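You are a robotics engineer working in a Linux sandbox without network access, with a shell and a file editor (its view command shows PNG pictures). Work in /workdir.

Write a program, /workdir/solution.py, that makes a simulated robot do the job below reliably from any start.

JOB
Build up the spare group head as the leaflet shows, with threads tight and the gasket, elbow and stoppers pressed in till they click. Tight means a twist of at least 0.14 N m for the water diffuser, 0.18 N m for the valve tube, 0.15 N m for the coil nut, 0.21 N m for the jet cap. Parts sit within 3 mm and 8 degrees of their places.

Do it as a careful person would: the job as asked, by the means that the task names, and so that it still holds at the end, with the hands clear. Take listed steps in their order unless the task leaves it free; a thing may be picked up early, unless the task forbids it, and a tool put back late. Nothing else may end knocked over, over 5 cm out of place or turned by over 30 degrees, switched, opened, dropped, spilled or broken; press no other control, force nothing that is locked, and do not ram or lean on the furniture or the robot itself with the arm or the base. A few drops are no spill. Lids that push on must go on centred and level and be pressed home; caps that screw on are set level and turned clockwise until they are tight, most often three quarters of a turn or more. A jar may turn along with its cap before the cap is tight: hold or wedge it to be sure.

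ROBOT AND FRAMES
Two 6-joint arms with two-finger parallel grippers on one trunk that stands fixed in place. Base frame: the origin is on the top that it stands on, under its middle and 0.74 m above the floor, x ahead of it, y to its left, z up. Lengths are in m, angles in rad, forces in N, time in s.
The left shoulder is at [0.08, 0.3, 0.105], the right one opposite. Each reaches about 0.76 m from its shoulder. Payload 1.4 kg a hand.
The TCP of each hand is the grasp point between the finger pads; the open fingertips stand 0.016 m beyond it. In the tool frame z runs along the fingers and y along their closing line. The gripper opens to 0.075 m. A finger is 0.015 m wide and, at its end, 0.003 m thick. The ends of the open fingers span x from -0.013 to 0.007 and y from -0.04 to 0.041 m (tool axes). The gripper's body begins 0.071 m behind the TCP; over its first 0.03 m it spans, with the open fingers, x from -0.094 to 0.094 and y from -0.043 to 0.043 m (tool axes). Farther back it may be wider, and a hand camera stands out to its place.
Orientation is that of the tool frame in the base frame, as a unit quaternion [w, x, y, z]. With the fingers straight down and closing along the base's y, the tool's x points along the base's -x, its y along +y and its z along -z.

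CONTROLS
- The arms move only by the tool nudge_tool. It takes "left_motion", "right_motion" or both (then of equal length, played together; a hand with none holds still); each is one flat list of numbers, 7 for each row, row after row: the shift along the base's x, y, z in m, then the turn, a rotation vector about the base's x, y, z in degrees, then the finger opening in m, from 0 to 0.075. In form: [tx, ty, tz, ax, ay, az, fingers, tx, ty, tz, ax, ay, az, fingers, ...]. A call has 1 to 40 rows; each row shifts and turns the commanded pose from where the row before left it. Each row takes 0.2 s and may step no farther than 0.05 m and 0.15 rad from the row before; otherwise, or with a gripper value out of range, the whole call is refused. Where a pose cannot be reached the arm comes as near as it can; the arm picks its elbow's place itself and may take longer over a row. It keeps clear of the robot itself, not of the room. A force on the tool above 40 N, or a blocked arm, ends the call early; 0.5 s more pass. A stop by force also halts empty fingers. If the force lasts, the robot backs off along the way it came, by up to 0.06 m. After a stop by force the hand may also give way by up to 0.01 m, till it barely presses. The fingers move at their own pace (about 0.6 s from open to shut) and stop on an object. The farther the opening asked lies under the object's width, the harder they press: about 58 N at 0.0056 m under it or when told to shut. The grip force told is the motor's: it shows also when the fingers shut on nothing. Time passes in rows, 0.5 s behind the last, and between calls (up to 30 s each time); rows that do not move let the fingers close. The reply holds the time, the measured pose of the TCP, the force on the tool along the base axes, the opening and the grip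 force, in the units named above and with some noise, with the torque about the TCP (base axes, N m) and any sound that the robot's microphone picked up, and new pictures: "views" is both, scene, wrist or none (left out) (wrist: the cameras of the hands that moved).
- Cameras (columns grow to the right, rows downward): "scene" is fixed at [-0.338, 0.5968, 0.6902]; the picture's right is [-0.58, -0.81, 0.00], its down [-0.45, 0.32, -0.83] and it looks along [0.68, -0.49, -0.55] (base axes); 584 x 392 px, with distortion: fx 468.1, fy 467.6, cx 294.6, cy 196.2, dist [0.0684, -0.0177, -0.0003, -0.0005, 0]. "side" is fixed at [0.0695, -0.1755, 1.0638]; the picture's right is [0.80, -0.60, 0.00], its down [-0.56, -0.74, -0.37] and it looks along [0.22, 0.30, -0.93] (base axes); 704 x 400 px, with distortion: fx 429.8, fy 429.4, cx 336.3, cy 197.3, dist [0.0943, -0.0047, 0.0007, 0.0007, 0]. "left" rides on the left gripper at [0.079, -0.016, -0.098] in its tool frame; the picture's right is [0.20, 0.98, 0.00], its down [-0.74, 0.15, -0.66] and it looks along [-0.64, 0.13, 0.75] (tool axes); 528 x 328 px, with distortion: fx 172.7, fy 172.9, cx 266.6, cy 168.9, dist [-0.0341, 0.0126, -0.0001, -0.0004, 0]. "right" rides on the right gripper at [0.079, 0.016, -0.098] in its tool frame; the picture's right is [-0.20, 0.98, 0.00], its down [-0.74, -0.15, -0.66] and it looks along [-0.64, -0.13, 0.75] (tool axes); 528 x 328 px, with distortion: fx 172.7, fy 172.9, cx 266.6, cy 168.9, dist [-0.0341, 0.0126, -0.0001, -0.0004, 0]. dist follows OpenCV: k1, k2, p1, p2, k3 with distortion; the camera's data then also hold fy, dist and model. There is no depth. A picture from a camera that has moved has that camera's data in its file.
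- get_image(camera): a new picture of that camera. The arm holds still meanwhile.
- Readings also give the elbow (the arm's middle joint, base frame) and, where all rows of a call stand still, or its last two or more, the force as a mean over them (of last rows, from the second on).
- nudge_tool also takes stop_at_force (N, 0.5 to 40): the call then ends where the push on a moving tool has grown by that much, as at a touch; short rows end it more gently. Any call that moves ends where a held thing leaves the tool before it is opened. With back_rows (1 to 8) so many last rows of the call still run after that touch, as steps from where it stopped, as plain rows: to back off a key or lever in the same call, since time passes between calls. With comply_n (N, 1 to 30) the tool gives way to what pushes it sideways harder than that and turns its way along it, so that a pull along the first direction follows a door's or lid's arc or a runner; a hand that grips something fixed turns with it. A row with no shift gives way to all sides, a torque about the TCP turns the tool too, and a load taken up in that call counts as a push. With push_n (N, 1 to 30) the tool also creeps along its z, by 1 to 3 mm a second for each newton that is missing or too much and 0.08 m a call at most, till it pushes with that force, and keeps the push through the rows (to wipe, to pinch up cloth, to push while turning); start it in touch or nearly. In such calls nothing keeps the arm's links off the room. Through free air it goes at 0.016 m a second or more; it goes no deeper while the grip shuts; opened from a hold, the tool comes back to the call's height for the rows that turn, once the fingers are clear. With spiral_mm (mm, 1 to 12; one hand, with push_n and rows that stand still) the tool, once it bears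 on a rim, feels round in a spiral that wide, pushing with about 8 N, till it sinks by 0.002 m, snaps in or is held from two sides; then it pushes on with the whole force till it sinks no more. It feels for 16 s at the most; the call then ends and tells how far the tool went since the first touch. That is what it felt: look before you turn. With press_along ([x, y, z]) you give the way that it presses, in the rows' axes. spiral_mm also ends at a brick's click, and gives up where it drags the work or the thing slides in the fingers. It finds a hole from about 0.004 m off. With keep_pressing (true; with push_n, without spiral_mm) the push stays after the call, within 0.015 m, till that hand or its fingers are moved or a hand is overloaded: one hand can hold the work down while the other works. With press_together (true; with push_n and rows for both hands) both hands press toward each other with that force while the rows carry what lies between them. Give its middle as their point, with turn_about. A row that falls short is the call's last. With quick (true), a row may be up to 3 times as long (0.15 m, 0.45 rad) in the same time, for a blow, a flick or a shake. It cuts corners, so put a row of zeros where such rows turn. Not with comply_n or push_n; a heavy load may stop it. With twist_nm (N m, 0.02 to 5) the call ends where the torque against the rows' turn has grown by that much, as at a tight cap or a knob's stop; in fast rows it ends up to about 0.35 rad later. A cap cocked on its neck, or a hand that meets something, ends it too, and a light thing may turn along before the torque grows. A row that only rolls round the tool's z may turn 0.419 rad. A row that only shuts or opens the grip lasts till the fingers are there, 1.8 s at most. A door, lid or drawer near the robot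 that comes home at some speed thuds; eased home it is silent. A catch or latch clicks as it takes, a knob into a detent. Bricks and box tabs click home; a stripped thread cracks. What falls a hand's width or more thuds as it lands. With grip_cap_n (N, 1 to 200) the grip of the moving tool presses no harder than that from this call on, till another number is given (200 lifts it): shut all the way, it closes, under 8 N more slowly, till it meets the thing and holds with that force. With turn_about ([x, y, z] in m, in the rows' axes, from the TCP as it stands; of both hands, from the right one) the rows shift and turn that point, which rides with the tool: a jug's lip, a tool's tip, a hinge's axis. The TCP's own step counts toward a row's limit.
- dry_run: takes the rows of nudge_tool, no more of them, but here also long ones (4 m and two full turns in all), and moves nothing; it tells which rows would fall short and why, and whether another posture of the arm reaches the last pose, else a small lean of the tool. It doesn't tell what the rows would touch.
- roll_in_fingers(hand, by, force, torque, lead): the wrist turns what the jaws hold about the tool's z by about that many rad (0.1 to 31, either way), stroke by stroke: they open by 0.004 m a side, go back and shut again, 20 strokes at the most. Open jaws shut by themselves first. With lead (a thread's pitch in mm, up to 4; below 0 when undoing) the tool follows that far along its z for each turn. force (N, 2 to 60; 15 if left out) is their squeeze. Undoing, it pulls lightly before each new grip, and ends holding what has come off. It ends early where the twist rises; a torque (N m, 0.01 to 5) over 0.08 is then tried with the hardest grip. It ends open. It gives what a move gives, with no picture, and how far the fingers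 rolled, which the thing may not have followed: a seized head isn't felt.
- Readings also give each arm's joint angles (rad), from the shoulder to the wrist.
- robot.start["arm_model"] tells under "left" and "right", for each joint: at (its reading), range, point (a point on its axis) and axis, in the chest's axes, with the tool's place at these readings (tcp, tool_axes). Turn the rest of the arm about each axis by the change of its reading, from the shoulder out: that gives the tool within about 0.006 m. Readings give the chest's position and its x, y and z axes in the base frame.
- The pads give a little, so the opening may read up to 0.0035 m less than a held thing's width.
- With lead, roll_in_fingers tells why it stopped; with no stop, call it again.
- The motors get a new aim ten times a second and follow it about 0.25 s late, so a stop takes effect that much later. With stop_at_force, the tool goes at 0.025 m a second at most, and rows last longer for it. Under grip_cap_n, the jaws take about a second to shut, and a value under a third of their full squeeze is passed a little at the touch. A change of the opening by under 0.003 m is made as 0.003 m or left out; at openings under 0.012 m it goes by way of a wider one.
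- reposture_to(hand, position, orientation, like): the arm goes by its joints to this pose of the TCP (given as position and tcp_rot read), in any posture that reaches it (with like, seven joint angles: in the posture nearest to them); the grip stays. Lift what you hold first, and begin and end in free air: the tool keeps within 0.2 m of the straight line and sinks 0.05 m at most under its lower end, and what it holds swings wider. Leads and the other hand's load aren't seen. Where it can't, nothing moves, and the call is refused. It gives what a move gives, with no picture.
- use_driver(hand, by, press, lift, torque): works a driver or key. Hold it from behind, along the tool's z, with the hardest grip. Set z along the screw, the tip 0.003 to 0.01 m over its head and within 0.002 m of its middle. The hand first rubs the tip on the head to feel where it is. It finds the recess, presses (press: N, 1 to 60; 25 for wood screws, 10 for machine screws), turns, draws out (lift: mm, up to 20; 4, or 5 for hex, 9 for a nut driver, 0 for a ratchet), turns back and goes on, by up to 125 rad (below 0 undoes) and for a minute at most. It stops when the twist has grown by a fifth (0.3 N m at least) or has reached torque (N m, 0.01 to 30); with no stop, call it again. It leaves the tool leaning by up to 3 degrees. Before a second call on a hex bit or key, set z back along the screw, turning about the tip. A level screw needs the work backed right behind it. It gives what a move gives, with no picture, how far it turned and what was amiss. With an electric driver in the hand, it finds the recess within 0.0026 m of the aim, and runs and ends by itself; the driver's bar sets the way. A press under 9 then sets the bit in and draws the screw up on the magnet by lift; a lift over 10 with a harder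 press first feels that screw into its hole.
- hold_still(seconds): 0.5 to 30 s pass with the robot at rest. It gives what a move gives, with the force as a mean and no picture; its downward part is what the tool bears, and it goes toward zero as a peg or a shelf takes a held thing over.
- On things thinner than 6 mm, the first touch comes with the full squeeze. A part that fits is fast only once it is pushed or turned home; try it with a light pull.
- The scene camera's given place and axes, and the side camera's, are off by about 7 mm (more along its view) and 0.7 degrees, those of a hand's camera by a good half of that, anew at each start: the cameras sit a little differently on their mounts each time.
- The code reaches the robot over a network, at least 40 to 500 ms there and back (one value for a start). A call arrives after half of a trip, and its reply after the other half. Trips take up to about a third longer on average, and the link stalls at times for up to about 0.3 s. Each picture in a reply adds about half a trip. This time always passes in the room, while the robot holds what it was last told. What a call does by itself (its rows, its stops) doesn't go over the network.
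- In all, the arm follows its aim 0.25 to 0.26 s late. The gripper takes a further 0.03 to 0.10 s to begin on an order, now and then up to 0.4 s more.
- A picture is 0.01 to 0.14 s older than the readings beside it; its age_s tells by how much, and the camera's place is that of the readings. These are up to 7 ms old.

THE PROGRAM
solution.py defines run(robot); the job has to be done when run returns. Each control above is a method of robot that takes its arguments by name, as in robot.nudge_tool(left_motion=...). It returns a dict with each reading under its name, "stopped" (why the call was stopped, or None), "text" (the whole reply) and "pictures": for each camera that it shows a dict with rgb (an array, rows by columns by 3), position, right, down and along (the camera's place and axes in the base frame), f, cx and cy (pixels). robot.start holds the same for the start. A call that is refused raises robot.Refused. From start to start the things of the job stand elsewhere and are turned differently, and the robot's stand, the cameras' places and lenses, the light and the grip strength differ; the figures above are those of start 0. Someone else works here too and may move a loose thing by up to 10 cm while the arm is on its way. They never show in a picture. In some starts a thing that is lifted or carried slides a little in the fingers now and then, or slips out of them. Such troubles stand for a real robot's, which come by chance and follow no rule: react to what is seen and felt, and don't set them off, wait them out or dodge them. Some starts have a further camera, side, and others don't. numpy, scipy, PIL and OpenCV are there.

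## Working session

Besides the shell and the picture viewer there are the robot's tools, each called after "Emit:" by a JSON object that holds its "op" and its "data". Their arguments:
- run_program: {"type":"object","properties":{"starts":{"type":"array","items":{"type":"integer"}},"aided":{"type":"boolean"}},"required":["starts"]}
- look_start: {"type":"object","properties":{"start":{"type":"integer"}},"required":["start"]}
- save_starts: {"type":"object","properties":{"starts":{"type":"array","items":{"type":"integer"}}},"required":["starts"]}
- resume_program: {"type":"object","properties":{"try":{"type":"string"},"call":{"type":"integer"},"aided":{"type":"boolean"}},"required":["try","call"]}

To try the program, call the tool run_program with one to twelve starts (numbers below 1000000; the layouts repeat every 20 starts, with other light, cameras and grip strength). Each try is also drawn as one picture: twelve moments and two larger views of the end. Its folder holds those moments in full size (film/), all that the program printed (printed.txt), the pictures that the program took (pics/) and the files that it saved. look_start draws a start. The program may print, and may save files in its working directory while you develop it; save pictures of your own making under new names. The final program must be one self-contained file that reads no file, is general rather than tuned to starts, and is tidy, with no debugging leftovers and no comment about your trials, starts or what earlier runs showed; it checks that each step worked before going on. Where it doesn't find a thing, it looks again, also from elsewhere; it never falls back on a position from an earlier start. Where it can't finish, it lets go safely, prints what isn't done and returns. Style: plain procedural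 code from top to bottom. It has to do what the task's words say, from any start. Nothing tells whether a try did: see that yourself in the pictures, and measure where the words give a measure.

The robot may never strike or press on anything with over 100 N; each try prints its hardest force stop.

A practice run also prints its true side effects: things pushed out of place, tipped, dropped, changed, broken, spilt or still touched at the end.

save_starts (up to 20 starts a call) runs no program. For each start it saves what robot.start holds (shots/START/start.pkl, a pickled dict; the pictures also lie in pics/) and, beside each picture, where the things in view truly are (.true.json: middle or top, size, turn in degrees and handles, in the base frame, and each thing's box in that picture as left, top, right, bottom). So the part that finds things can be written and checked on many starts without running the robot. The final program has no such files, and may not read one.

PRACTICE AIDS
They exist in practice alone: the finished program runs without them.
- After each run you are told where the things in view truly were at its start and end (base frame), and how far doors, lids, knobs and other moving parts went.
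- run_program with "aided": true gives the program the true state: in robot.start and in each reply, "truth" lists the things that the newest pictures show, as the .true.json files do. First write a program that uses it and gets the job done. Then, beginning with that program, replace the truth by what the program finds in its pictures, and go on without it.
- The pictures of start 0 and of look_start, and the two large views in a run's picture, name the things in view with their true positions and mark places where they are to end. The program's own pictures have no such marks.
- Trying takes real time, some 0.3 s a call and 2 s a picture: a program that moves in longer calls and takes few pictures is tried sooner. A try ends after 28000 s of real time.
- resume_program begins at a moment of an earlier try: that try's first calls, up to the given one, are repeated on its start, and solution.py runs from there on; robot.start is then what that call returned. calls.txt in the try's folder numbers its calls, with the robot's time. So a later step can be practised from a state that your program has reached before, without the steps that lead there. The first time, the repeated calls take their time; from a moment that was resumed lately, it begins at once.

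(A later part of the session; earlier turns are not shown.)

```bash
cd /workdir/dev/src; cat a_geometry.py b_things.py
```

```text
"""Builds up the spare group head with two arms.

Lengths are in mm and angles in degrees, except in twists (mm, rad) and in the
calls to the robot. Poses are 4 x 4 matrices.
"""
import itertools
from types import SimpleNamespace

import cv2
import numpy as np
from numpy.linalg import inv, norm
from scipy.spatial.transform import Rotation

job = SimpleNamespace()


class Trouble(Exception):
    """A step did not work."""


# ---------------------------------------------------------------- geometry

def rotation(vector):
    return cv2.Rodrigues(np.array(vector, float))[0]


def frame(axes, place):
    pose = np.eye(4)
    pose[:3, :3], pose[:3, 3] = axes, place
    return pose


def at(x=0, y=0, z=0, yaw=0):
    return frame(rotation([0, 0, np.radians(yaw)]), [x, y, z])


def twist(six):
    return frame(rotation(six[3:]), six[:3])


def untwist(pose):
    return np.r_[pose[:3, 3], Rotation.from_matrix(pose[:3, :3]).as_rotvec()]


def carry_twist(pose):
    """The matrix that takes a twist in the pose's frame to the outer frame."""
    axes = pose[:3, :3]
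    return np.block([[axes, np.cross(pose[:3, 3], axes.T).T], [np.zeros((3, 3)), axes]])


def moved(pose, points):
    return np.asarray(points, float) @ pose[:3, :3].T + pose[:3, 3]


def wrap(angle, period=360):
    return (angle + period / 2) % period - period / 2


def bearing(vector):
    return np.degrees(np.arctan2(vector[1], vector[0]))


def yaw_of(pose):
    return bearing(pose[:2, 1]) - 90


def tilt_of(pose):
    return np.degrees(np.arccos(np.clip(pose[2, 2], -1, 1)))


def posture(place, heading, lean=0):
    """A tool pose: fingers down, camera looking along heading, tips leaning that way."""
    return at(*place, heading) @ twist([0, 0, 0, 0, np.radians(180 - lean), 0])


def spread(*sigmas):
    """The covariance of a twist, from standard deviations in mm and degrees."""
    return np.diag(np.r_[sigmas[:3], np.radians(sigmas[3:])] ** 2)


def grid(*axes):
    return np.array(list(itertools.product(*axes)), float)


# ---------------------------------------------------------------- solids
# A shape is a list of upright solids. "edges" names those that are looked for
# in pictures: top, bottom, sides and the rim of the hole.

def disc(radius, low, high, edges="tbs", hole=0, x=0, y=0):
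    return SimpleNamespace(middle=np.array([x, y], float), radius=radius, corners=None,
                           low=low, high=high, edges=edges, hole=hole)


def prism(corners, low, high, edges="tbs", hole=0):
    corners = np.array(corners, float)
    middle = corners.mean(0)
    return SimpleNamespace(middle=middle, radius=norm(corners - middle, axis=1).max(), corners=corners,
                           low=low, high=high, edges=edges, hole=hole)


def box(x0, x1, y0, y1, low, high, edges="tbs", hole=0):
    return prism([[x0, y0], [x1, y0], [x1, y1], [x0, y1]], low, high, edges, hole)


def hexagon(flats, low, high, edges="tbs"):
    angle = np.radians(30 + 60 * np.arange(6))
    return prism(flats / 3 ** 0.5 * np.c_[np.cos(angle), np.sin(angle)], low, high, edges)


def circle(middle, radius, z, step):
    """Points on a level circle, each with its direction along the circle."""
    angle = np.linspace(0, 2 * np.pi, max(8, round(2 * np.pi * radius / step)), endpoint=False)
    cos, sin = np.cos(angle), np.sin(angle)
    return np.c_[middle[0] + radius * cos, middle[1] + radius * sin, z + 0 * cos, -sin, cos, 0 * cos]


def line(start, end, step):
    start, span = np.array(start, float), np.subtract(end, start)
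    count = max(1, round(norm(span) / step))
    share = (np.arange(count)[:, None] + 0.5) / count
    return np.c_[start + share * span, np.tile(span / norm(span), (count, 1))]


def solid_edges(solid, eye, step):
    pieces, corners = [], solid.corners
    for letter, z in (("t", solid.high), ("b", solid.low)):
        if letter in solid.edges and corners is None:
            pieces.append(circle(solid.middle, solid.radius, z, step))
        elif letter in solid.edges:
            pieces += [line([*a, z], [*b, z], step) for a, b in zip(np.roll(corners, 1, 0), corners)]
    if "s" in solid.edges:
        if corners is None:
            away = eye[:2] - solid.middle
            angle = np.radians(bearing(away)) + np.array([1, -1]) * np.arccos(min(1, solid.radius / norm(away)))
            corners = solid.middle + solid.radius * np.c_[np.cos(angle), np.sin(angle)]
        pieces += [line([*corner, solid.low], [*corner, solid.high], step) for corner in corners]
    if "h" in solid.edges:
        pieces.append(circle(solid.middle, solid.hole, solid.high, step))
    return pieces


def round_span(start, rays, radius):
    square, lead = (rays ** 2).sum(1) + 1e-12, rays @ start
    room = lead ** 2 - square * (start @ start - radius ** 2)
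    root = np.sqrt(np.maximum(room, 0))
    return np.where(room > 0, (-lead - root) / square, np.inf), np.where(room > 0, (root - lead) / square, -np.inf)


def hidden(shape, eye, points, grow=-0.2):
    """Which of the points the shape hides from the eye."""
    rays = points - eye + 1e-9
    result = np.zeros(len(points), bool)
    for solid in shape:
        low, high = (solid.low - grow - eye[2]) / rays[:, 2], (solid.high + grow - eye[2]) / rays[:, 2]
        enter, leave = np.maximum(np.minimum(low, high), 0), np.maximum(low, high)
        if solid.corners is None:
            first, last = round_span(eye[:2] - solid.middle, rays[:, :2], solid.radius + grow)
        else:
            sides = solid.corners - np.roll(solid.corners, 1, 0)
            normals = np.c_[sides[:, 1], -sides[:, 0]] / norm(sides, axis=1)[:, None]
            speed = rays[:, :2] @ normals.T + 1e-12
            meet = (((solid.corners - eye[:2]) * normals).sum(1) + grow) / speed
            first, last = np.where(speed < 0, meet, -np.inf).max(1), np.where(speed > 0, meet, np.inf).min(1)
        enter, leave = np.maximum(enter, first), np.minimum(leave, last)
        if solid.hole:
            first, last = round_span(eye[:2] - solid.middle, rays[:, :2], solid.hole - grow)
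            enter = np.where((first <= enter) & (enter < last), last, enter)
        result |= (enter < leave) & (enter < 1)
    return result


# ---------------------------------------------------------------- the things

FINGER_EDGES = [([6.81, 3.54, 8.71], [7.24, 7.61, -15.58]), ([7.24, 7.61, -15.58], [7.25, 22.5, -51.9]),
                ([-6.63, -0.51, 7.3], [-46.63, 2.01, -36.04])]
FINGER_HULLS = [[[7, 0, 10], [7, 3.3, 10], [0, 0, 15], [-7, -0.5, 7.4], [-7, 3, 7.4], [7, 7.6, -16], [7, 0, -16]],
                [[7, 0, -16], [7, 7.6, -16], [-7, -0.5, 7.4], [-7, 3, 7.4], [7, 27, -62], [7, 28, -75], [7, 0, -75],
                 [-47, 1, -36], [-89, 2, -67], [-59, 24, -67]]]
GRIPPER_HULL = grid([-93, 9], [-62, 62], [-65, -145])
TIP = 15


def rounded_box(half_x, half_y, corner):
    angles = np.radians([0, 45, 90])
    quarter = np.c_[half_x - corner + corner * np.cos(angles), half_y - corner + corner * np.sin(angles)]
    return np.vstack([quarter, quarter[::-1] * [-1, 1], -quarter, quarter[::-1] * [1, -1]])


BOWL, VALVE, JET, BLOCK = -72.3, 7.7, 64.2, 109.8
FLOOR = 6
ROBOT = [disc(55, 0, 500, "", 0, 10), disc(48, 0, 160, "", 0, 60, 300), disc(48, 0, 160, "", 0, 60, -300)]
PARKED = [disc(95, 0, 400, "")]
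TRAY, TAPER = [prism(rounded_box(95.5, 116.1, 10), 0, 15, "")], 4.5
HEAD = [box(-125, 125, -58, 58, 0, 8.7), disc(45.7, 41, 47.5, "tsh", 37, BOWL), disc(44, 9, 41, "", 0, BOWL),
        box(-30, 96.6, -20, 20, 9, 40, ""), box(96.6, 122.8, -48.5, 48.5, 9, 43.9, "t"),
        disc(5.5, 43.8, 43.9, "t", 0, BLOCK, 32.5), disc(5.5, 43.8, 43.9, "t", 0, BLOCK, -32.5),
        disc(25.1, 41, 44.4, "t", 0, BOWL), disc(3.5, 44.4, 54.3, "ts", 0, BOWL),
        disc(13.8, 40, 48.3, "tbs", 0, VALVE), disc(8.3, 48.3, 56, "tsh", 6.5, VALVE),
        disc(14.8, 40, 48.3, "tbs", 0, JET), disc(10.1, 48.3, 54, "tsh", 9.1, JET)]
SHAPES = {
    "water diffuser": [disc(14.6, 0, 12, "tbsh", 4.4)],
    "shower cup": [disc(27.8, 1.5, 20, "ts"), disc(30, 0, 1.5, "b")],
    "blue gasket": [disc(36.5, 0, 8, "tbh", 29)],
    "flow jet": [hexagon(10.3, 8, 22), disc(3.9, 0, 8, "bs")],
    "jet strainer": [disc(7.8, 0, 22)],
    "copper ring": [disc(14.9, 0, 2, "tbh", 11.7)],
    "jet cap": [hexagon(29.2, 0, 22, "bs"), disc(12.8, 22, 26.2, "t")],
    "valve seal": [disc(14.1, 0, 3, "tbh", 9.9)],
    "valve plunger": [disc(5.4, 0, 28)],
    "valve tube": [hexagon(25.4, 0, 10), disc(7.9, 10, 44.3, "ts"), disc(4.9, 44.3, 56, ""), disc(4.1, 56, 69, "ts")],
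    "solenoid coil": [box(-17, 17, -17.8, 17.8, 0, 36, "tbsh", 8.3), box(-3, 3, -28.2, -18, 9, 10, "t"),
                      box(4.8, 11.4, -28.2, -18, 19.5, 20.5, "t"), box(-11.4, -4.8, -28.2, -18, 19.5, 20.5, "t")],
    "coil washer": [disc(11.9, 0, 2, "tbh", 5.6)],
    "coil nut": [disc(12.1, 0, 10, "tbsh", 5.3)],
    "drain elbow": [disc(7, 18, 21, "t"), disc(8.2, 9.5, 18, "bs"), disc(8.4, 0, 9, "bs"),
                    box(-2.8, 2.8, 7, 22, 14.5, 17.5, "t")],
    "red stopper": [disc(8.4, 7, 20), disc(4.7, 0, 7, "bs")]}
PLAIN, BRASS = (-0.11, 0.07), (-0.23, -0.42)
TINTS = {"water diffuser": BRASS, "flow jet": BRASS, "valve tube": BRASS, "coil nut": BRASS,
         "blue gasket": (0.2, 0.37), "copper ring": (-0.35, -0.08), "red stopper": (-0.74, 0.03), "jet cap": (-0.17, 0)}
PEG_TOP = 18


def step(name, x, y, z, entry, slack, width, hold, depth, turn=0, squeeze=40, keyed=False, torque=0, turns=3,
         press=None, aside=0, drop=0):
    """A step of the leaflet. The part ends with its foot at x, y, z on the head. It first meets the head at the
    height entry, and may be let go slack above the height to which the fingers bring it, which is drop above the end.
    The fingers take it where it is width wide, hold above its foot, aside from its axis and depth behind their tips,
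    at any heading or at multiples of turn. A click fit is pressed with the fingertips press apart."""
    return SimpleNamespace(name=name, seat=at(x, y, z), entry=entry, slack=slack, width=width, hold=hold, depth=depth,
                           turn=turn, squeeze=squeeze, keyed=keyed, torque=torque, thread=360 * turns, press=press,
                           aside=aside, drop=drop)


LEAFLET = [
    step("water diffuser", BOWL, 0, 44.4, 54.5, 3, 29.2, 7, 4.5, torque=0.14, drop=3.75),
    step("shower cup", BOWL, 0, 40, 56.5, 3, 56, 13, 6, squeeze=9),
    step("blue gasket", BOWL, 0, 41, 60, 2.5, 7.5, 6.5, 1.5, squeeze=9, press=62, aside=32.8, drop=15.5),
    step("flow jet", JET, 0, 40, 54, 4, 10.3, 18.5, 3.5, turn=60),
    step("jet strainer", JET, 0, 48, 62, 4, 15.6, 17, 5, squeeze=25),
    step("copper ring", JET, 0, 48.3, 70, 4, 29.8, 1, 3.5, squeeze=25),
    step("jet cap", JET, 0, 50.3, 70, 3, 29, 13, 8, turn=60, torque=0.21, drop=3.75),
    step("valve seal", VALVE, 0, 48.3, 56, 3.7, 28.2, 1.5, 3.5),
    step("valve plunger", VALVE, 0, 48, 56, 4, 10.8, 23, 6),
    step("valve tube", VALVE, 0, 51, 76, 3, 25, 6, 4, turn=60, torque=0.18, drop=3.75),
    step("solenoid coil", VALVE, 0, 61, 120, 5, 35, 29, 8, turn=90, keyed=True),
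    step("coil washer", VALVE, 0, 97, 120, 4, 23.8, 1, 3.5, drop=3),
    step("coil nut", VALVE, 0, 98.3, 120, 3, 24.2, 7.5, 4, torque=0.15, turns=6, drop=9),
    step("drain elbow", VALVE, 0, 110, 120, 5, 16.4, 14.5, 7, turn=180, squeeze=60, keyed=True, press=0),
    step("red stopper", BLOCK, 32.5, 37, 44, 4, 16.8, 16.5, 5, squeeze=60, press=0),
    step("red stopper", BLOCK, -32.5, 37, 44, 4, 16.8, 16.5, 5, squeeze=60, press=0)]
BY_SIZE = [["blue gasket", "shower cup", "solenoid coil"],
           ["valve seal", "water diffuser", "coil washer", "coil nut", "copper ring", "red stopper", "valve tube"],
           ["jet cap", "jet strainer", "drain elbow"], ["valve plunger", "flow jet"]]
```

```bash
cd /workdir/dev/src; cat c_arms.py
```

```text
# ---------------------------------------------------------------- arms
# job.state holds what is learnt from the pictures, with its covariance in job.doubt. For each arm: the
# errors of the six joint readings, of the base's place and of the tool's length, and a twist of the
# camera on its mount. For the head and each tray: x, y and yaw.

JOINTS = [0, 1, 3, 4, 5, 6]
STRAIGHTEST = np.radians(26)
MOST_SAG, MOST_STEERING = np.array([15, 15, 15, 0.12, 0.12, 0.12]), np.array([3.5, 3.5, 0, 0.05, 0.05, 0.05])
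LEFT_CAMERA = frame(Rotation.from_rotvec([-34.36, -27.96, 74.70], degrees=True).as_matrix(), [79.9, -16.1, -102.4])


def new_hand(name, index):
    model, side = job.reply["arm_model"][name], 1 - 2 * index
    chest = np.array(job.reply["chest position"])
    axes = np.array(model["axis"])[JOINTS]
    tool_axes = Rotation.from_matrix(np.array(model["tool_axes"]).T).as_matrix()
    hand = SimpleNamespace(
        name=name, side=side, zero=np.array(model["at"])[JOINTS], limits=np.array(model["range"])[JOINTS],
        pivots=1000 * (np.array(model["point"])[JOINTS] + chest), axes=axes / norm(axes, axis=1)[:, None],
        home=frame(tool_axes, 1000 * (model["tcp"] + chest)),
        camera=np.diag([1, side, 1, 1]) @ LEFT_CAMERA @ np.diag([side, 1, 1, 1]),
        errors=slice(16 * index, 16 * index + 10), mount=slice(16 * index + 10, 16 * index + 16), held=None,
        tint=None, sag=np.zeros(6))
    hand.limits[2, 0] = STRAIGHTEST
    hand.base = hand.pivots[0, :2]
    centre = hand.pivots[5] + hand.axes[5] * ((hand.pivots[4] - hand.pivots[5]) @ hand.axes[5])
    hand.wrist = moved(inv(hand.home), centre)
    hand.links = norm(np.diff([*hand.pivots[1:4], centre], axis=0), axis=1)
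    hand.shape_at_zero = arm_shape(hand, hand.home[None])[0][0]
    hand.aim, hand.width = read_pose(hand), opening(hand)
    return hand


def read_pose(hand):
    turn = Rotation.from_quat(np.roll(job.reply[hand.name + "_tcp_rot"], -1))
    return frame(turn.as_matrix(), 1000 * np.array(job.reply[hand.name + "_position"]))


def read_angles(hand):
    return np.array(job.reply[hand.name + "_joint angles"])[JOINTS]


def opening(hand):
    return 1000 * job.reply[hand.name + "_width"]


def force(hand):
    return np.array(job.reply[hand.name + "_wrist_force"])


def chain(hand, angles):
    """The tool's pose at these joint angles, and each joint's twist."""
    pose, pivots, axes = np.eye(4), [], []
    for pivot, axis, angle in zip(hand.pivots, hand.axes, angles - hand.zero):
        pivots.append(moved(pose, pivot))
        axes.append(pose[:3, :3] @ axis)
        turn = rotation(axis * angle)
        pose = pose @ frame(turn, pivot - turn @ pivot)
    return pose @ hand.home, np.c_[np.cross(pivots, axes), axes].T


def arm_shape(hand, poses):
    """For tool poses: the six joints' angles in the arm's own terms, and the places of the wrist's two motors."""
    tool_x, tool_z = poses[:, :3, 0], poses[:, :3, 2]
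    centre = poses[:, :3, :3] @ hand.wrist + poses[:, :3, 3]
    swing = np.arctan2(centre[:, 1] - hand.base[1], centre[:, 0] - hand.base[0])
    out, up = np.c_[np.cos(swing), np.sin(swing), 0 * swing], np.array([0, 0, 1])
    pitch = np.arctan2((tool_z * out).sum(1), -tool_z[:, 2])
    bend = np.arcsin(np.clip((tool_z * np.cross(up, out)).sum(1), -1, 1))
    ahead = out * np.cos(pitch)[:, None] + up * np.sin(pitch)[:, None]
    roll = np.arctan2((np.cross(ahead, -tool_x) * tool_z).sum(1), -(ahead * tool_x).sum(1))
    elbow_end = centre + hand.links[2] * (up * np.cos(pitch)[:, None] - out * np.sin(pitch)[:, None])
    reach = ((elbow_end - [*hand.base, 0]) * out).sum(1) - norm(hand.pivots[1, :2] - hand.base)
    rise = elbow_end[:, 2] - hand.pivots[1, 2]
    upper, fore, chord = hand.links[0], hand.links[1], np.hypot(reach, rise)
    lift = np.arctan2(rise, reach) + np.arccos(np.clip((upper ** 2 + chord ** 2 - fore ** 2) / (2 * upper * chord), -1, 1))
    fold = np.arccos(np.clip((chord ** 2 - upper ** 2 - fore ** 2) / (2 * upper * fore), -1, 1))
    angles = np.c_[swing * hand.axes[0, 2], -lift, fold, lift - fold - pitch, bend * hand.axes[4, 0],
                   -roll * hand.axes[5, 2]]
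    return angles, np.stack([elbow_end, centre + 40 * ahead], 1)


def solve_arm(hand, goals):
    """The joint readings at which the tool truly has these poses."""
    errors = job.state[hand.errors]
    angles = arm_shape(hand, at(*-errors[6:9]) @ np.reshape(goals, (-1, 4, 4)) @ at(z=-errors[9]))[0]
    return angles - hand.shape_at_zero + hand.zero - errors[:6]


def reach_margin(hand, goals):
    """How many degrees the tightest joint stays from its limit."""
    angles = solve_arm(hand, goals)
    return np.degrees(np.minimum(angles - hand.limits[:, 0], hand.limits[:, 1] - angles).min(1))


def true_pose(hand, pose, angles):
    errors = job.state[hand.errors]
    bent = chain(hand, angles + errors[:6])[0] @ inv(chain(hand, angles)[0])
    return at(*errors[6:9]) @ bent @ pose @ at(z=errors[9])


def where(hand):
    return true_pose(hand, read_pose(hand), read_angles(hand))


def as_read(hand, goal):
    """What the readings will say when the tool truly has this pose."""
    errors, angles = job.state[hand.errors], solve_arm(hand, goal)[0]
    bent = chain(hand, angles + errors[:6])[0] @ inv(chain(hand, angles)[0])
    return inv(bent) @ at(*-errors[6:9]) @ goal @ at(z=-errors[9])


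# ---------------------------------------------------------------- motion

def command(control, **arguments):
    reply = getattr(job.robot, control)(**arguments)
    job.reply = {**job.reply, **reply}
    job.clicks += "snap" in reply["text"] or "click" in reply["text"]
    return reply


def steps(hand, start, goal, pace, roll=8):
    """Poses along a straight line; the wrist rolls the way that its joint allows."""
    radials = [bearing(pose[:2, 3] - hand.base) for pose in (start, goal)]
    first, last = (radial + wrap(yaw_of(pose) - radial) for radial, pose in zip(radials, (start, goal)))
    level = at(yaw=-first) @ start
    tilt = untwist(inv(level) @ at(yaw=-last) @ goal) * [0, 0, 0, 1, 1, 1]
    shift = goal[:3, 3] - start[:3, 3]
    if norm(shift) > 4 or norm(tilt) > 0.05 or tilt_of(start) < 174:
        roll = min(8, pace / 2)
    count = int(max(norm(shift) / pace, (abs(last - first) + np.degrees(norm(tilt))) / roll)) + 1
    return [frame((at(yaw=first + share * (last - first)) @ level @ twist(share * tilt))[:3, :3],
                  start[:3, 3] + share * shift) for share in np.arange(1, count + 1) / count]


def play(hand, poses, width=None, rest=0, **options):
    """Leads the commanded pose through these poses, given as they will be read."""
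    hand.width = hand.width if width is None else float(np.clip(width, 0, 75))
    poses = list(poses) + [poses[-1] if poses else hand.aim] * rest
    views = options.pop("views", "none")
    for first in range(0, len(poses), 40):
        rows = []
        for pose in poses[first:first + 40]:
            turn = untwist(pose @ inv(hand.aim))[3:]
            rows += [*(pose[:3, 3] - hand.aim[:3, 3]) / 1000, *np.degrees(turn), hand.width / 1000]
            hand.aim = pose
        reply = command("nudge_tool", views=views if first + 40 >= len(poses) else "none",
                        **{hand.name + "_motion": [float(number) for number in rows]}, **options)
        if reply["stopped"] or "out of reach" in reply["text"]:
            hand.aim = read_pose(hand)
            if "left the tool" in reply["text"] or "twist_nm" not in options:
                raise Trouble(reply["stopped"] or "the %s arm fell short" % hand.name)
            break
    return reply


def offset(hand):
    """How far the tool stands off its command: a shift and a turn."""
    now = read_pose(hand)
    return np.r_[now[:3, 3] - hand.aim[:3, 3], untwist(now @ inv(hand.aim))[3:]]


def lag(hand):
    """How far the tool stands off its command because something holds it back."""
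    return offset(hand) - hand.sag


def note_sag(hand):
    """Notes how far the soft joints let the tool hang off its command in free air."""
    hand.sag = np.clip(offset(hand), -MOST_SAG, MOST_SAG)


def order(hand, goal, sag):
    """The command that brings the tool to this true pose."""
    goal = as_read(hand, goal)
    return frame(rotation(-sag[3:]) @ goal[:3, :3], goal[:3, 3] - sag[:3])


def move(hand, *goals, pace=30, roll=8, **options):
    """Goes through these true poses in straight lines."""
    poses = [hand.aim]
    for goal in goals:
        poses += steps(hand, poses[-1], order(hand, goal, hand.sag), pace, roll)
    return play(hand, poses[1:], **options)


def settle(hand, goal, within=0.5, tries=4):
    """Corrects the tool's pose in free air until it is this near to the goal."""
    for _ in range(tries):
        miss = untwist(inv(where(hand)) @ goal)
        if norm(miss[:3]) < within and np.degrees(norm(miss[3:])) < 2 * within:
            break
        note_sag(hand)
        move(hand, goal, pace=8)


def sink(hand, goal, by):
    """Lowers the command, and steers the tool back over the goal as far as that takes little force."""
    aim = order(hand, goal, hand.sag + np.clip(lag(hand), -MOST_STEERING, MOST_STEERING))
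    aim[2, 3] = hand.aim[2, 3] - by
    play(hand, steps(hand, hand.aim, aim, 2.5))


def height_over(hand, goal):
    return where(hand)[2, 3] - goal[2, 3]


def lower(hand, goal, stage=4, most_lag=6):
    """Goes down to the goal by stages, until the tool is there or is held up."""
    for _ in range(40):
        if height_over(hand, goal) < 0.7 or lag(hand)[2] > most_lag:
            break
        sink(hand, goal, np.clip(height_over(hand, goal), 2, stage))
        note("  low", job.robot.n, (where(hand)[:3, 3] - goal[:3, 3]).round(1), "lag %.1f" % lag(hand)[2], force(hand), true_local(job.current.name))  #dev


def wiggle(hand, radius):
    """Circles the command out to this radius and back, so that a part that bears lightly on a rim slides off it."""
    sizes = radius * np.minimum(1, 1.5 * np.sin(np.linspace(0, np.pi, 22)[1:]))
    play(hand, [at(*moved(at(yaw=45 * count), [size, 0, 0])) @ hand.aim for count, size in enumerate(sizes)])


def relax(hand):
    """Stops pushing on whatever the tool touches."""
    move(hand, where(hand), pace=6)


def raised(pose, by):
    return at(z=by) @ pose
```

```bash
cd /workdir/dev/src; cat d_pictures.py e_room.py
```

```text
# ---------------------------------------------------------------- pictures

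def new_view(hand, reply):
    picture = reply["pictures"][hand.name]
    view = SimpleNamespace(
        hand=hand, pose=read_pose(hand), angles=read_angles(hand), width=opening(hand),
        focal=np.array([picture["f"], picture["fy"]]), centre=np.array([picture["cx"], picture["cy"]]),
        lens=np.array(picture["dist"]), image=(255 * (picture["rgb"] / 255) ** 0.7).astype("f4"), blockers=[])
    view.grain = grain_of(view.image)
    aim_view(view)
    return view


def place_view(view):
    view.mount = view.hand.camera @ twist(job.state[view.hand.mount])
    view.tool = true_pose(view.hand, view.pose, view.angles)
    view.camera = view.tool @ view.mount


def aim_view(view):
    """Places the picture's camera by the present calibration, and finds the gripper and the table in it."""
    place_view(view)
    mask = np.zeros(view.image.shape[:2], "u1")
    hulls = [np.add(hull, [0, view.width / 2, 0]) * [1, side, 1] for hull in FINGER_HULLS for side in (1, -1)]
    for hull in hulls + [GRIPPER_HULL]:
        corners = pixels(view, moved(inv(view.mount), hull))
        cv2.fillConvexPoly(mask, cv2.convexHull(np.round(corners).astype("i4")), 1)
    mask[:2], mask[-2:], mask[:, :2], mask[:, -2:] = 1, 1, 1, 1
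    view.free = cv2.dilate(mask, np.ones((3, 3), "u1")) == 0
    if view.hand.tint is not None:
        tint = chroma(cv2.GaussianBlur(view.image, (0, 0), 0.7)) - view.hand.tint
        view.table = (150 * np.clip(1.2 - norm(tint, axis=2) / 0.17, 0, 1)).astype("f4")


def look(hand, *goals, rest=2, **options):
    return new_view(hand, move(hand, *goals, rest=rest, views="wrist", **options))


def grain_of(image):
    """A map of the picture's edges: the direction doubled as a complex number, the size up to one."""
    smooth = cv2.GaussianBlur(image, (0, 0), 0.6)
    across, down = (cv2.Scharr(smooth, cv2.CV_32F, k, 1 - k, scale=1 / 32) for k in (1, 0))
    energy = (across ** 2 + down ** 2).sum(2)
    floor = 9 + 3 * np.median(energy)
    return ((across + 1j * down) ** 2).sum(2) / (cv2.dilate(energy, np.ones((3, 3))) + floor)


def pixels(view, points):
    """Where points, given in the camera's frame, show in the picture."""
    depth = np.maximum(points[..., 2], 1e-3)
    x, y = points[..., 0] / depth, points[..., 1] / depth
    square = np.minimum(x * x + y * y, 6)
    k1, k2, p1, p2, k3 = view.lens
    gain = 1 + square * (k1 + square * (k2 + square * k3))
    bent = np.stack([x * gain + 2 * p1 * x * y + p2 * (square + 2 * x * x),
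                     y * gain + p1 * (square + 2 * y * y) + 2 * p2 * x * y], -1)
    return np.clip(bent * view.focal + view.centre, -3000, 3000)


def project(view, points):
    return pixels(view, moved(inv(view.camera), points))


def sample(image, spots, how=cv2.INTER_LINEAR):
    flat = np.asarray(spots, "f4").reshape(-1, 2)
    rows = np.resize(flat, (len(flat) // 1024 + 1, 1024, 2))
    found = cv2.remap(image, rows, None, how, borderMode=cv2.BORDER_REPLICATE)
    return found.reshape(-1, *image.shape[2:])[:len(flat)].reshape(*spots.shape[:-1], *image.shape[2:])


def nearest(image, spots):
    index = np.clip(spots + 0.5, 0, np.array(image.shape[1::-1]) - 1).astype(int)
    return image[index[..., 1], index[..., 0]]


def outline(view, shape, pose, spacing=2):
    """The shape's edges that the camera can see, as points and directions in the shape's frame."""
    eye = (inv(pose) @ view.camera)[:3, 3]
    step = max(0.8, spacing * norm(eye) / view.focal[0])
    edges = np.vstack([piece for solid in shape for piece in solid_edges(solid, eye, step)])
    edges = edges[~hidden(shape, eye, edges[:, :3])]
    return edges[visible(view, moved(pose, edges[:, :3]), shape)]


def visible(view, points, own=None):
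    """Which of the points none of the picture's blockers hides, apart from their own shape."""
    flat = points.reshape(-1, 3)
    clear = np.ones(len(flat), bool)
    for shape, pose in view.blockers:
        if shape is not own:
            clear &= ~hidden(shape, (inv(pose) @ view.camera)[:3, 3], moved(inv(pose), flat), 1)
    return clear.reshape(points.shape[:-1])


def trace(view, edges, into_camera):
    """The edge points' pixels and their normals in the picture."""
    points = edges[:, :3] @ np.swapaxes(into_camera[..., :3, :3], -1, -2) + into_camera[..., None, :3, 3]
    spots = pixels(view, points)
    along = pixels(view, points + 0.2 * edges[:, 3:] @ np.swapaxes(into_camera[..., :3, :3], -1, -2)) - spots
    along /= norm(along, axis=-1, keepdims=True) + 1e-9
    return points, spots, along[..., ::-1] * [-1, 1]


def agreement(view, edges, into_camera, free):
    """For each pose, how well the picture's edges agree with these, summed, and how many are in view."""
    _, spots, normals = trace(view, edges, into_camera)
    seen = nearest(free, spots)
    grain = sample(view.grain.view("f4").reshape(*free.shape, 2), spots)
    doubled = normals[..., 0] ** 2 - normals[..., 1] ** 2, 2 * normals[..., 0] * normals[..., 1]
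    return (seen * (grain[..., 0] * doubled[0] + grain[..., 1] * doubled[1])).sum(-1), seen.sum(-1)


def silhouette(view, shape, pose):
    """Where the shape's first solid borders on the table, as the camera sees it: points on the table."""
    eye, solid = (inv(pose) @ view.camera)[:3, 3], shape[0]
    top = eye[:2] + (solid.corners - eye[:2]) * eye[2] / (eye[2] - solid.high)
    foot = solid.corners - np.sign(solid.corners) * (TAPER if shape is TRAY else 0)
    hull = cv2.convexHull(np.vstack([top, foot]).astype("f4"))[:, 0]
    step = 3 * norm(eye) / view.focal[0]
    edges = np.vstack([line([*a, 0], [*b, 0], step) for a, b in zip(np.roll(hull, 1, 0), hull) if norm(a - b) > 2])
    return edges[~hidden(shape[1:], eye, edges[:, :3], 2) & visible(view, moved(pose, edges[:, :3]))]


def edge_equations(view, image, edges, into_camera, reach, free):
    """Normal equations for a twist of the shape that lays its edges on the nearest ones in the image, and the
    number of edge points that found one. In an image of one channel only edges that rise outward count."""
    points, spots, normals = trace(view, edges, into_camera)
    seen = nearest(free, spots)
    edges, points, spots, normals = edges[seen], points[seen], spots[seen], normals[seen]
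    if len(edges) < 3:
        return np.zeros((6, 6)), np.zeros(6), 0, 0
    offsets = np.arange(-reach - 1, reach + 1.1, 0.5)
    across = spots[:, None] + normals[:, None] * offsets[:, None]
    profile = sum(sample(image, across + k * normals[:, None, ::-1] * [-1, 1], cv2.INTER_CUBIC)
                  for k in (-0.7, 0, 0.7)) / 3
    slope = profile[:, 2:] - profile[:, :-2]
    slope = norm(slope, axis=2) if image.ndim == 3 else np.maximum(slope, 0)
    before, here, after, offsets = slope[:, :-2], slope[:, 1:-1], slope[:, 2:], offsets[2:-2]
    merit = (here > before) * (here >= after) * np.minimum(here, 60) ** 0.5 * np.exp(-(offsets / reach) ** 2)
    best = np.arange(len(edges)), merit.argmax(1)
    bend = np.minimum(before[best] - 2 * here[best] + after[best], -1e-6)
    miss = offsets[best[1]] + np.clip(0.25 * (before[best] - after[best]) / bend, -0.5, 0.5)
    weight = (merit[best] > 0) * np.clip((here[best] - 3) / 20, 0, 1) / (1 + (4 * miss / reach) ** 2) / 0.7 ** 2
    pull = np.stack([((pixels(view, points + 0.1 * axis) - spots) * normals).sum(1) / 0.1
                     for axis in into_camera[:3, :3].T], 1)
    slopes = np.c_[pull, np.cross(edges[:, :3], pull)]
    return slopes.T @ (slopes * weight[:, None]), slopes.T @ (weight * miss), weight.sum() * 0.7 ** 2, len(edges)


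def by_edges(view, shape, pose, reach):
    return edge_equations(view, view.image, outline(view, shape, pose), inv(view.camera) @ pose, reach, view.free)


def by_colour(view, shape, pose, reach):
    return edge_equations(view, view.table, silhouette(view, shape, pose), inv(view.camera) @ pose, reach, view.free)


def fit(views, shape, guess, doubt, reaches=(3, 2, 2, 1.5, 1.5), start=None, method=by_edges):
    """Lays a shape on the pictures. Returns its pose, the covariance and how well the edges agree."""
    pose, belief = guess if start is None else start, inv(doubt)
    for reach in reaches:
        square, pull = belief.copy(), -belief @ untwist(inv(guess) @ pose)
        for view in views:
            more = method(view, shape, pose, reach)
            square, pull = square + more[0], pull + more[1]
        pose = pose @ twist(np.linalg.solve(square, pull))
    if method is by_edges:
        total, count = np.ravel(scores(views, shape, pose, [pose]))
    else:
        total, count = more[2:]
    return SimpleNamespace(pose=pose, doubt=inv(square), total=total, count=count, match=total / (count + 10))


def scores(views, shape, typical, poses, spacing=2):
    """The agreement and the count of edge points for many poses that look much like the typical one."""
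    total, count = np.zeros(len(poses)), np.zeros(len(poses))
    for view in views:
        edges = outline(view, shape, typical, spacing)
        for first in range(0, len(poses) * (len(edges) > 0), 500):
            more = agreement(view, edges, inv(view.camera) @ np.array(poses[first:first + 500]), view.free)
            total[first:first + 500] += more[0]
            count[first:first + 500] += more[1]
    return total, count


def seek(views, shape, guess, xs, ys, yaws=(0,), zs=(0,), spacing=2):
    """The best of a grid of poses around the guess."""
    poses = [guess @ at(*offset) for offset in grid(xs, ys, zs, yaws)]
    total, count = scores(views, shape, guess, poses, spacing)
    return poses[np.argmax(total / np.sqrt(count + 10))]


def span(half, step):
    return step * np.arange(-round(half / step), round(half / step) + 1)


# ---------------------------------------------------------------- calibration

BODIES = {"head": slice(32, 35), "left tray": slice(35, 38), "right tray": slice(38, 41)}
JITTER = spread(0.6, 0.6, 0.6, 0.27, 0.27, 0.22)


def start_calibration():
    arm = np.r_[np.radians([1, 1, 1, 1.5, 1.5, 2]), 1.5, 1.5, 2.5, 3, 2.7, 2.7, 4.5, np.radians([0.3] * 3)]
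    job.state, job.doubt = np.zeros(41), np.diag(np.r_[arm, arm, np.ones(9)] ** 2)
    drift = arm * np.r_[[0.03] * 10, np.zeros(6)]
    job.drift = np.diag(np.r_[drift, drift, [0.1, 0.1, 0.0005] * 3] ** 2)


def body_pose(body):
    x, y, yaw = job.state[BODIES[body]]
    return at(x, y, 0, np.degrees(yaw))


def put_body(body, pose, sigma, angle):
    """Sets a body's place afresh, with this doubt in mm and degrees."""
    rows = BODIES[body]
    job.state[rows] = *pose[:2, 3], np.radians(yaw_of(pose))
    job.doubt[rows], job.doubt[:, rows] = 0, 0
    job.doubt[rows, rows] = np.diag([sigma, sigma, np.radians(angle)]) ** 2


def learn(slopes, prior, change, posterior):
    """Takes a fitted twist, whose prior was that of the state plus noise, into the state."""
    gain = job.doubt @ slopes.T @ inv(prior)
    job.state = job.state + gain @ change
    job.doubt = job.doubt - gain @ (prior - posterior) @ gain.T


def finger_edges(hand, width):
    pieces = []
    for side in (1, -1):
        for start, end in FINGER_EDGES[:2 if side == -hand.side and width < 70 else 3]:
            edges = line(np.add(start, [0, width / 2, 0]), np.add(end, [0, width / 2, 0]), 2.5)
            pieces.append(edges * [1, side, 1, 1, side, 1])
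    return np.vstack(pieces)


def calibrate_mount(hand, views):
    """Finds where the camera sits on the gripper, from the outline of the fingers."""
    everywhere = np.ones_like(views[0].free)
    mounts = np.array([hand.camera @ at(*offset) for offset in grid(span(9, 1), span(9, 1), span(14, 2))])
    merit = sum(agreement(view, finger_edges(hand, view.width)[::3], inv(mounts), everywhere)[0] for view in views)
    mount, belief = mounts[merit.argmax()], inv(spread(2.7, 2.7, 4.5, 0.3, 0.3, 0.3))
    for reach in (3, 2, 2, 1.5, 1.5, 1.5):
        square, pull, across = belief.copy(), -belief @ untwist(inv(hand.camera) @ mount), -carry_twist(mount)
        for view in views:
            more = edge_equations(view, view.image, finger_edges(hand, view.width), inv(mount), reach, everywhere)
            square += across.T @ more[0] @ across * 2 / len(views)
            pull += across.T @ more[1] * 2 / len(views)
        mount = mount @ twist(np.linalg.solve(square, pull))
    job.state[hand.mount] = untwist(inv(hand.camera) @ mount)
    job.doubt[hand.mount, hand.mount] = inv(square) + spread(0.2, 0.2, 0.3, 0.02, 0.02, 0.02)


def body_doubt(view, body):
    """How the body's pose, as it appears in the picture, depends on the state, and its covariance besides."""
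    hand, into = view.hand, inv(body_pose(body))
    slopes = np.zeros((6, len(job.state)))
    joints = chain(hand, view.angles + job.state[hand.errors][:6])[1]
    slopes[:, hand.errors] = -carry_twist(into) @ np.c_[joints, np.eye(6, 3), np.r_[view.tool[:3, 2], 0, 0, 0]]
    slopes[:, hand.mount] = -carry_twist(into @ view.camera)
    slopes[:2, BODIES[body]], slopes[5, BODIES[body]] = into[:2, :3] * [1, 1, 0], [0, 0, 1]
    noise = carry_twist(into @ view.tool)
    return slopes, noise @ JITTER @ noise.T


def observe(view, body):
    """Fits a body in one picture and learns from it. Returns the shift from where things near it are believed to be
    to where this camera sees them, or None if the body is not there."""
    job.doubt = job.doubt + job.drift
    place_view(view)
    slopes, noise = body_doubt(view, body)
    prior = slopes @ job.doubt @ slopes.T + 2 * noise
    found = fit([view], body_shape(body), body_pose(body), prior, (8, 5, 3, 2), method=by_colour)
    if body == "head":
        fits = [fit([view], built(), body_pose(body), prior, start=start) for start in (body_pose(body), found.pose)]
        found = max(fits, key=lambda one: one.total)
    change = untwist(inv(body_pose(body)) @ found.pose)
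    OBSERVED(view, body, found, change, change @ inv(prior) @ change)  #dev
    if found.match < 0.2 or change @ inv(prior) @ change > 100:
        return None
    seen = inv(view.camera) @ found.pose
    learn(slopes, prior, change, found.doubt)
    place_view(view)
    return view.camera @ seen @ inv(body_pose(body))

# ---------------------------------------------------------------- the room
# Obstacles are kept as a map of heights. job.ground holds the furniture; the head, the trays and the parts are
# drawn on it, and the map is widened by three margins: for the fingertips, the fingers and the rest of the hand.

CELL, CORNER, CELLS = 2, np.array([-200, -800]), (800, 420)
MARGINS = np.array([2, 5, 11])


def cells(points):
    return (np.asarray(points)[..., :2] - CORNER) / CELL


def rim_points(solid):
    corners = circle(solid.middle, solid.radius, 0, 5)[:, :2] if solid.corners is None else solid.corners
    return np.array([[*corner, z] for corner in corners for z in (solid.low, solid.high)])


def built():
    """The head's shape with the parts that are on it."""
    return HEAD + job.added


def loose(*without):
    """The shapes and poses of the parts that lie about."""
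    return [(SHAPES[part.name], part.pose) for part in job.parts
            if part.pose is not None and not any(part is other for other in without)]


def partner(hand):
    return job.hands[hand is job.hands[0]]


def map_room(hand, *without, least=0):
    """Draws the map afresh for this hand, without these parts."""
    heights = np.zeros(CELLS, "f4")
    for body in ("left tray", "right tray"):
        rim = np.round(cells(moved(body_pose(body), rim_points(TRAY[0])[::2]) * 0.98 + body_pose(body)[:3, 3] * 0.02))
        cv2.fillConvexPoly(heights, rim.astype("i4"), FLOOR)
        cv2.polylines(heights, [rim.astype("i4")], True, TRAY[0].high, 2)
    things = [(built(), body_pose("head")), (ROBOT, at()), (PARKED, at(*parking(partner(hand))[:2, 3]))]
    solids = [moved(pose, rim_points(solid)) for shape, pose in things + loose(*without) for solid in shape]
    for points in sorted(solids, key=lambda points: points[:, 2].max()):
        cv2.fillConvexPoly(heights, cv2.convexHull(np.round(cells(points)).astype("i4")), points[:, 2].max())
    heights = np.maximum(np.maximum(heights, least), job.ground)
    job.heights = np.array([cv2.dilate(heights, round_kernel(2 * margin)) + margin - 2 for margin in MARGINS])


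def round_kernel(size):
    return cv2.getStructuringElement(cv2.MORPH_ELLIPSE, (int(size) // CELL | 1,) * 2)


def hand_points(hand, width):
    """Points all over the hand, in the tool's frame, each with the number of its margin."""
    points = []
    for z in (15, 11, 8, 2, -4, -12, -20, -30, -40, -50, -62):
        front, back = np.interp(z, [-66, -36, 7, 15], [-92, -47, -7.5, -2]), np.interp(z, [10, 15], [7.5, 2])
        thick = np.interp(z, [-62, -16, 16], [27, 7.6, 3.3])
        points += [[x, side * (width / 2 + y), z, z < -4] for side in (1, -1)
                   for x in np.linspace(front, back, 3 - int(front) // 20)
                   for y in (0, np.interp(x, [front, max(front + 1, -8)], [3 + max(0, -z - 40), thick]))]
    body = grid(np.linspace(-94, 10, 6), np.linspace(-1, 1, 5) * max(43, width / 2 + 28), [-68, -104], [2])
    camera = grid([60, 80, 100], np.array([-23, 0, 23]) - 16 * hand.side, [-88, -128], [2])
    return np.vstack([points, body, camera])


def clearance(hand, poses, width, least_margin=0, load=None):
    """How high the hand, the wrist and the load stay above the map in each of these poses."""
    points = hand_points(hand, width)
    if load is not None:
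        points = np.vstack([points, np.c_[load, np.zeros(len(load))]])
    motors = (arm_shape(hand, poses)[1][:, :, None] + 38 * np.vstack([np.eye(3)[:2], -np.eye(3)]))
    places = np.hstack([points[:, :3] @ np.swapaxes(poses[:, :3, :3], 1, 2) + poses[:, None, :3, 3],
                        motors.reshape(len(poses), -1, 3)])
    margin = np.r_[np.maximum(points[:, 3], least_margin), [2] * 10].astype(int)
    index = np.clip(cells(places) + 0.5, 0, np.array(CELLS[::-1]) - 1).astype(int)
    return (places[..., 2] - job.heights[margin, index[..., 1], index[..., 0]]).min(1)


def load_points(hand):
    if hand.held is not None:
        return moved(hand.held.grip, np.vstack([rim_points(solid) for solid in SHAPES[hand.held.name]]))


def polar(hand, radius, swing, z, lean):
    return posture([*hand.base + radius * rotation([0, 0, np.radians(swing)])[:2, 0], z], swing, lean)


def route(hand, goal, width, margin):
    """The shortest way to the goal that keeps clear of everything, over two stops at the most."""
    start, load = where(hand), load_points(hand)
    stops = [raised(end, by) for end in (start, goal) for by in (25, 50, 80, 120)]
    stops += [polar(hand, radius, hand.side * swing, z, lean) for swing in range(-80, 61, 20)
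              for radius, z, lean in ((200, 130, 0), (280, 120, 10), (360, 110, 15), (440, 110, 20), (520, 110, 30),
                                      (240, 190, 20), (320, 180, 25), (400, 180, 25), (480, 170, 30))]
    tightest = min(0.5, reach_margin(hand, [start, goal]).min() - 2)
    stops = [start, goal] + [stop for stop in stops if reach_margin(hand, stop)[0] > tightest + 1.5]
    room = clearance(hand, np.array(stops), width, margin, load)
    known = {}

    def passable(first, second):
        if first != second and (first, second) not in known:
            poses = np.array(steps(hand, stops[first], stops[second], 8))
            ends = [room[end] if end < 2 else 0 for end in (first, second)]
            near = [norm(poses[:, :2, 3] - stops[end][:2, 3], axis=1) < 6 for end in (first, second)]
            least = np.minimum(0, np.minimum(ends[0] * near[0], ends[1] * near[1]) - 3 * (near[0] | near[1]))
            known[first, second] = (reach_margin(hand, poses).min() > tightest
                                    and (clearance(hand, poses, width, margin, load) >= least).all())
        return first == second or known[first, second]

    places = np.array([[*stop[:3, 3], *60 * stop[:2, 0]] for stop in stops])
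    apart = norm(places[:, None] - places, axis=2) + 30 * (1 - np.eye(len(stops)))
    for pair in np.argsort(apart[0][:, None] + apart + apart[1], axis=None):
        first, second = divmod(pair, len(stops))
        if passable(0, first) and passable(second, 1) and passable(first, second):
            return [stops[stop] for stop in dict.fromkeys([first, second, 1]) if stop]
    return None


def parking(hand):
    return polar(hand, 240, 45 * hand.side, 170, 10)


def parked(hand):
    return norm(where(hand)[:3, 3] - parking(hand)[:3, 3]) < 30


def travel(hand, goal, width=None, **options):
    """Takes the hand to the goal by a clear way, after parking the other one."""
    if not parked(partner(hand)):
        travel(partner(hand), parking(partner(hand)))
    widest = opening(hand) if width is None else max(width, opening(hand))
    for least, margin in ((32, 2), (0, 1)):
        map_room(hand, hand.held, least=least)
        stops = route(hand, goal, widest, margin)
        if stops:
            note_sag(hand)
            return move(hand, *[stop for stop in stops[:-1] for _ in range(2)], goal, width=width, **options)
    raise Trouble("no clear way for the %s arm" % hand.name)


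def strain(hand, poses, width, rise):
    """How awkward each tool pose is, with the way down to it from this height; inf where it is impossible."""
    cost = np.zeros(len(poses))
    for height in np.linspace(0, rise, 2 + int(rise / 20)):
        lifted = at(z=height) @ poses
        margin, room = reach_margin(hand, lifted), clearance(hand, lifted, width)
        spare = clearance(hand, at(z=8) @ lifted, width + 6, 1)
        cost = np.maximum(cost, np.where((margin > 1.5) & (room > 0), 0, np.inf)
                          + np.maximum(7 - margin, 0) + np.clip(5 - spare, 0, 20) / 3)
    angles = np.degrees(arm_shape(hand, poses)[0])
    lean = np.degrees(np.arccos(np.clip(-poses[:, 2, 2], -1, 1)))
    return cost + np.abs(angles[:, 4]) / 15 + (angles[:, 5] / 60) ** 2 + lean / 16 + (lean / 14) ** 2
```

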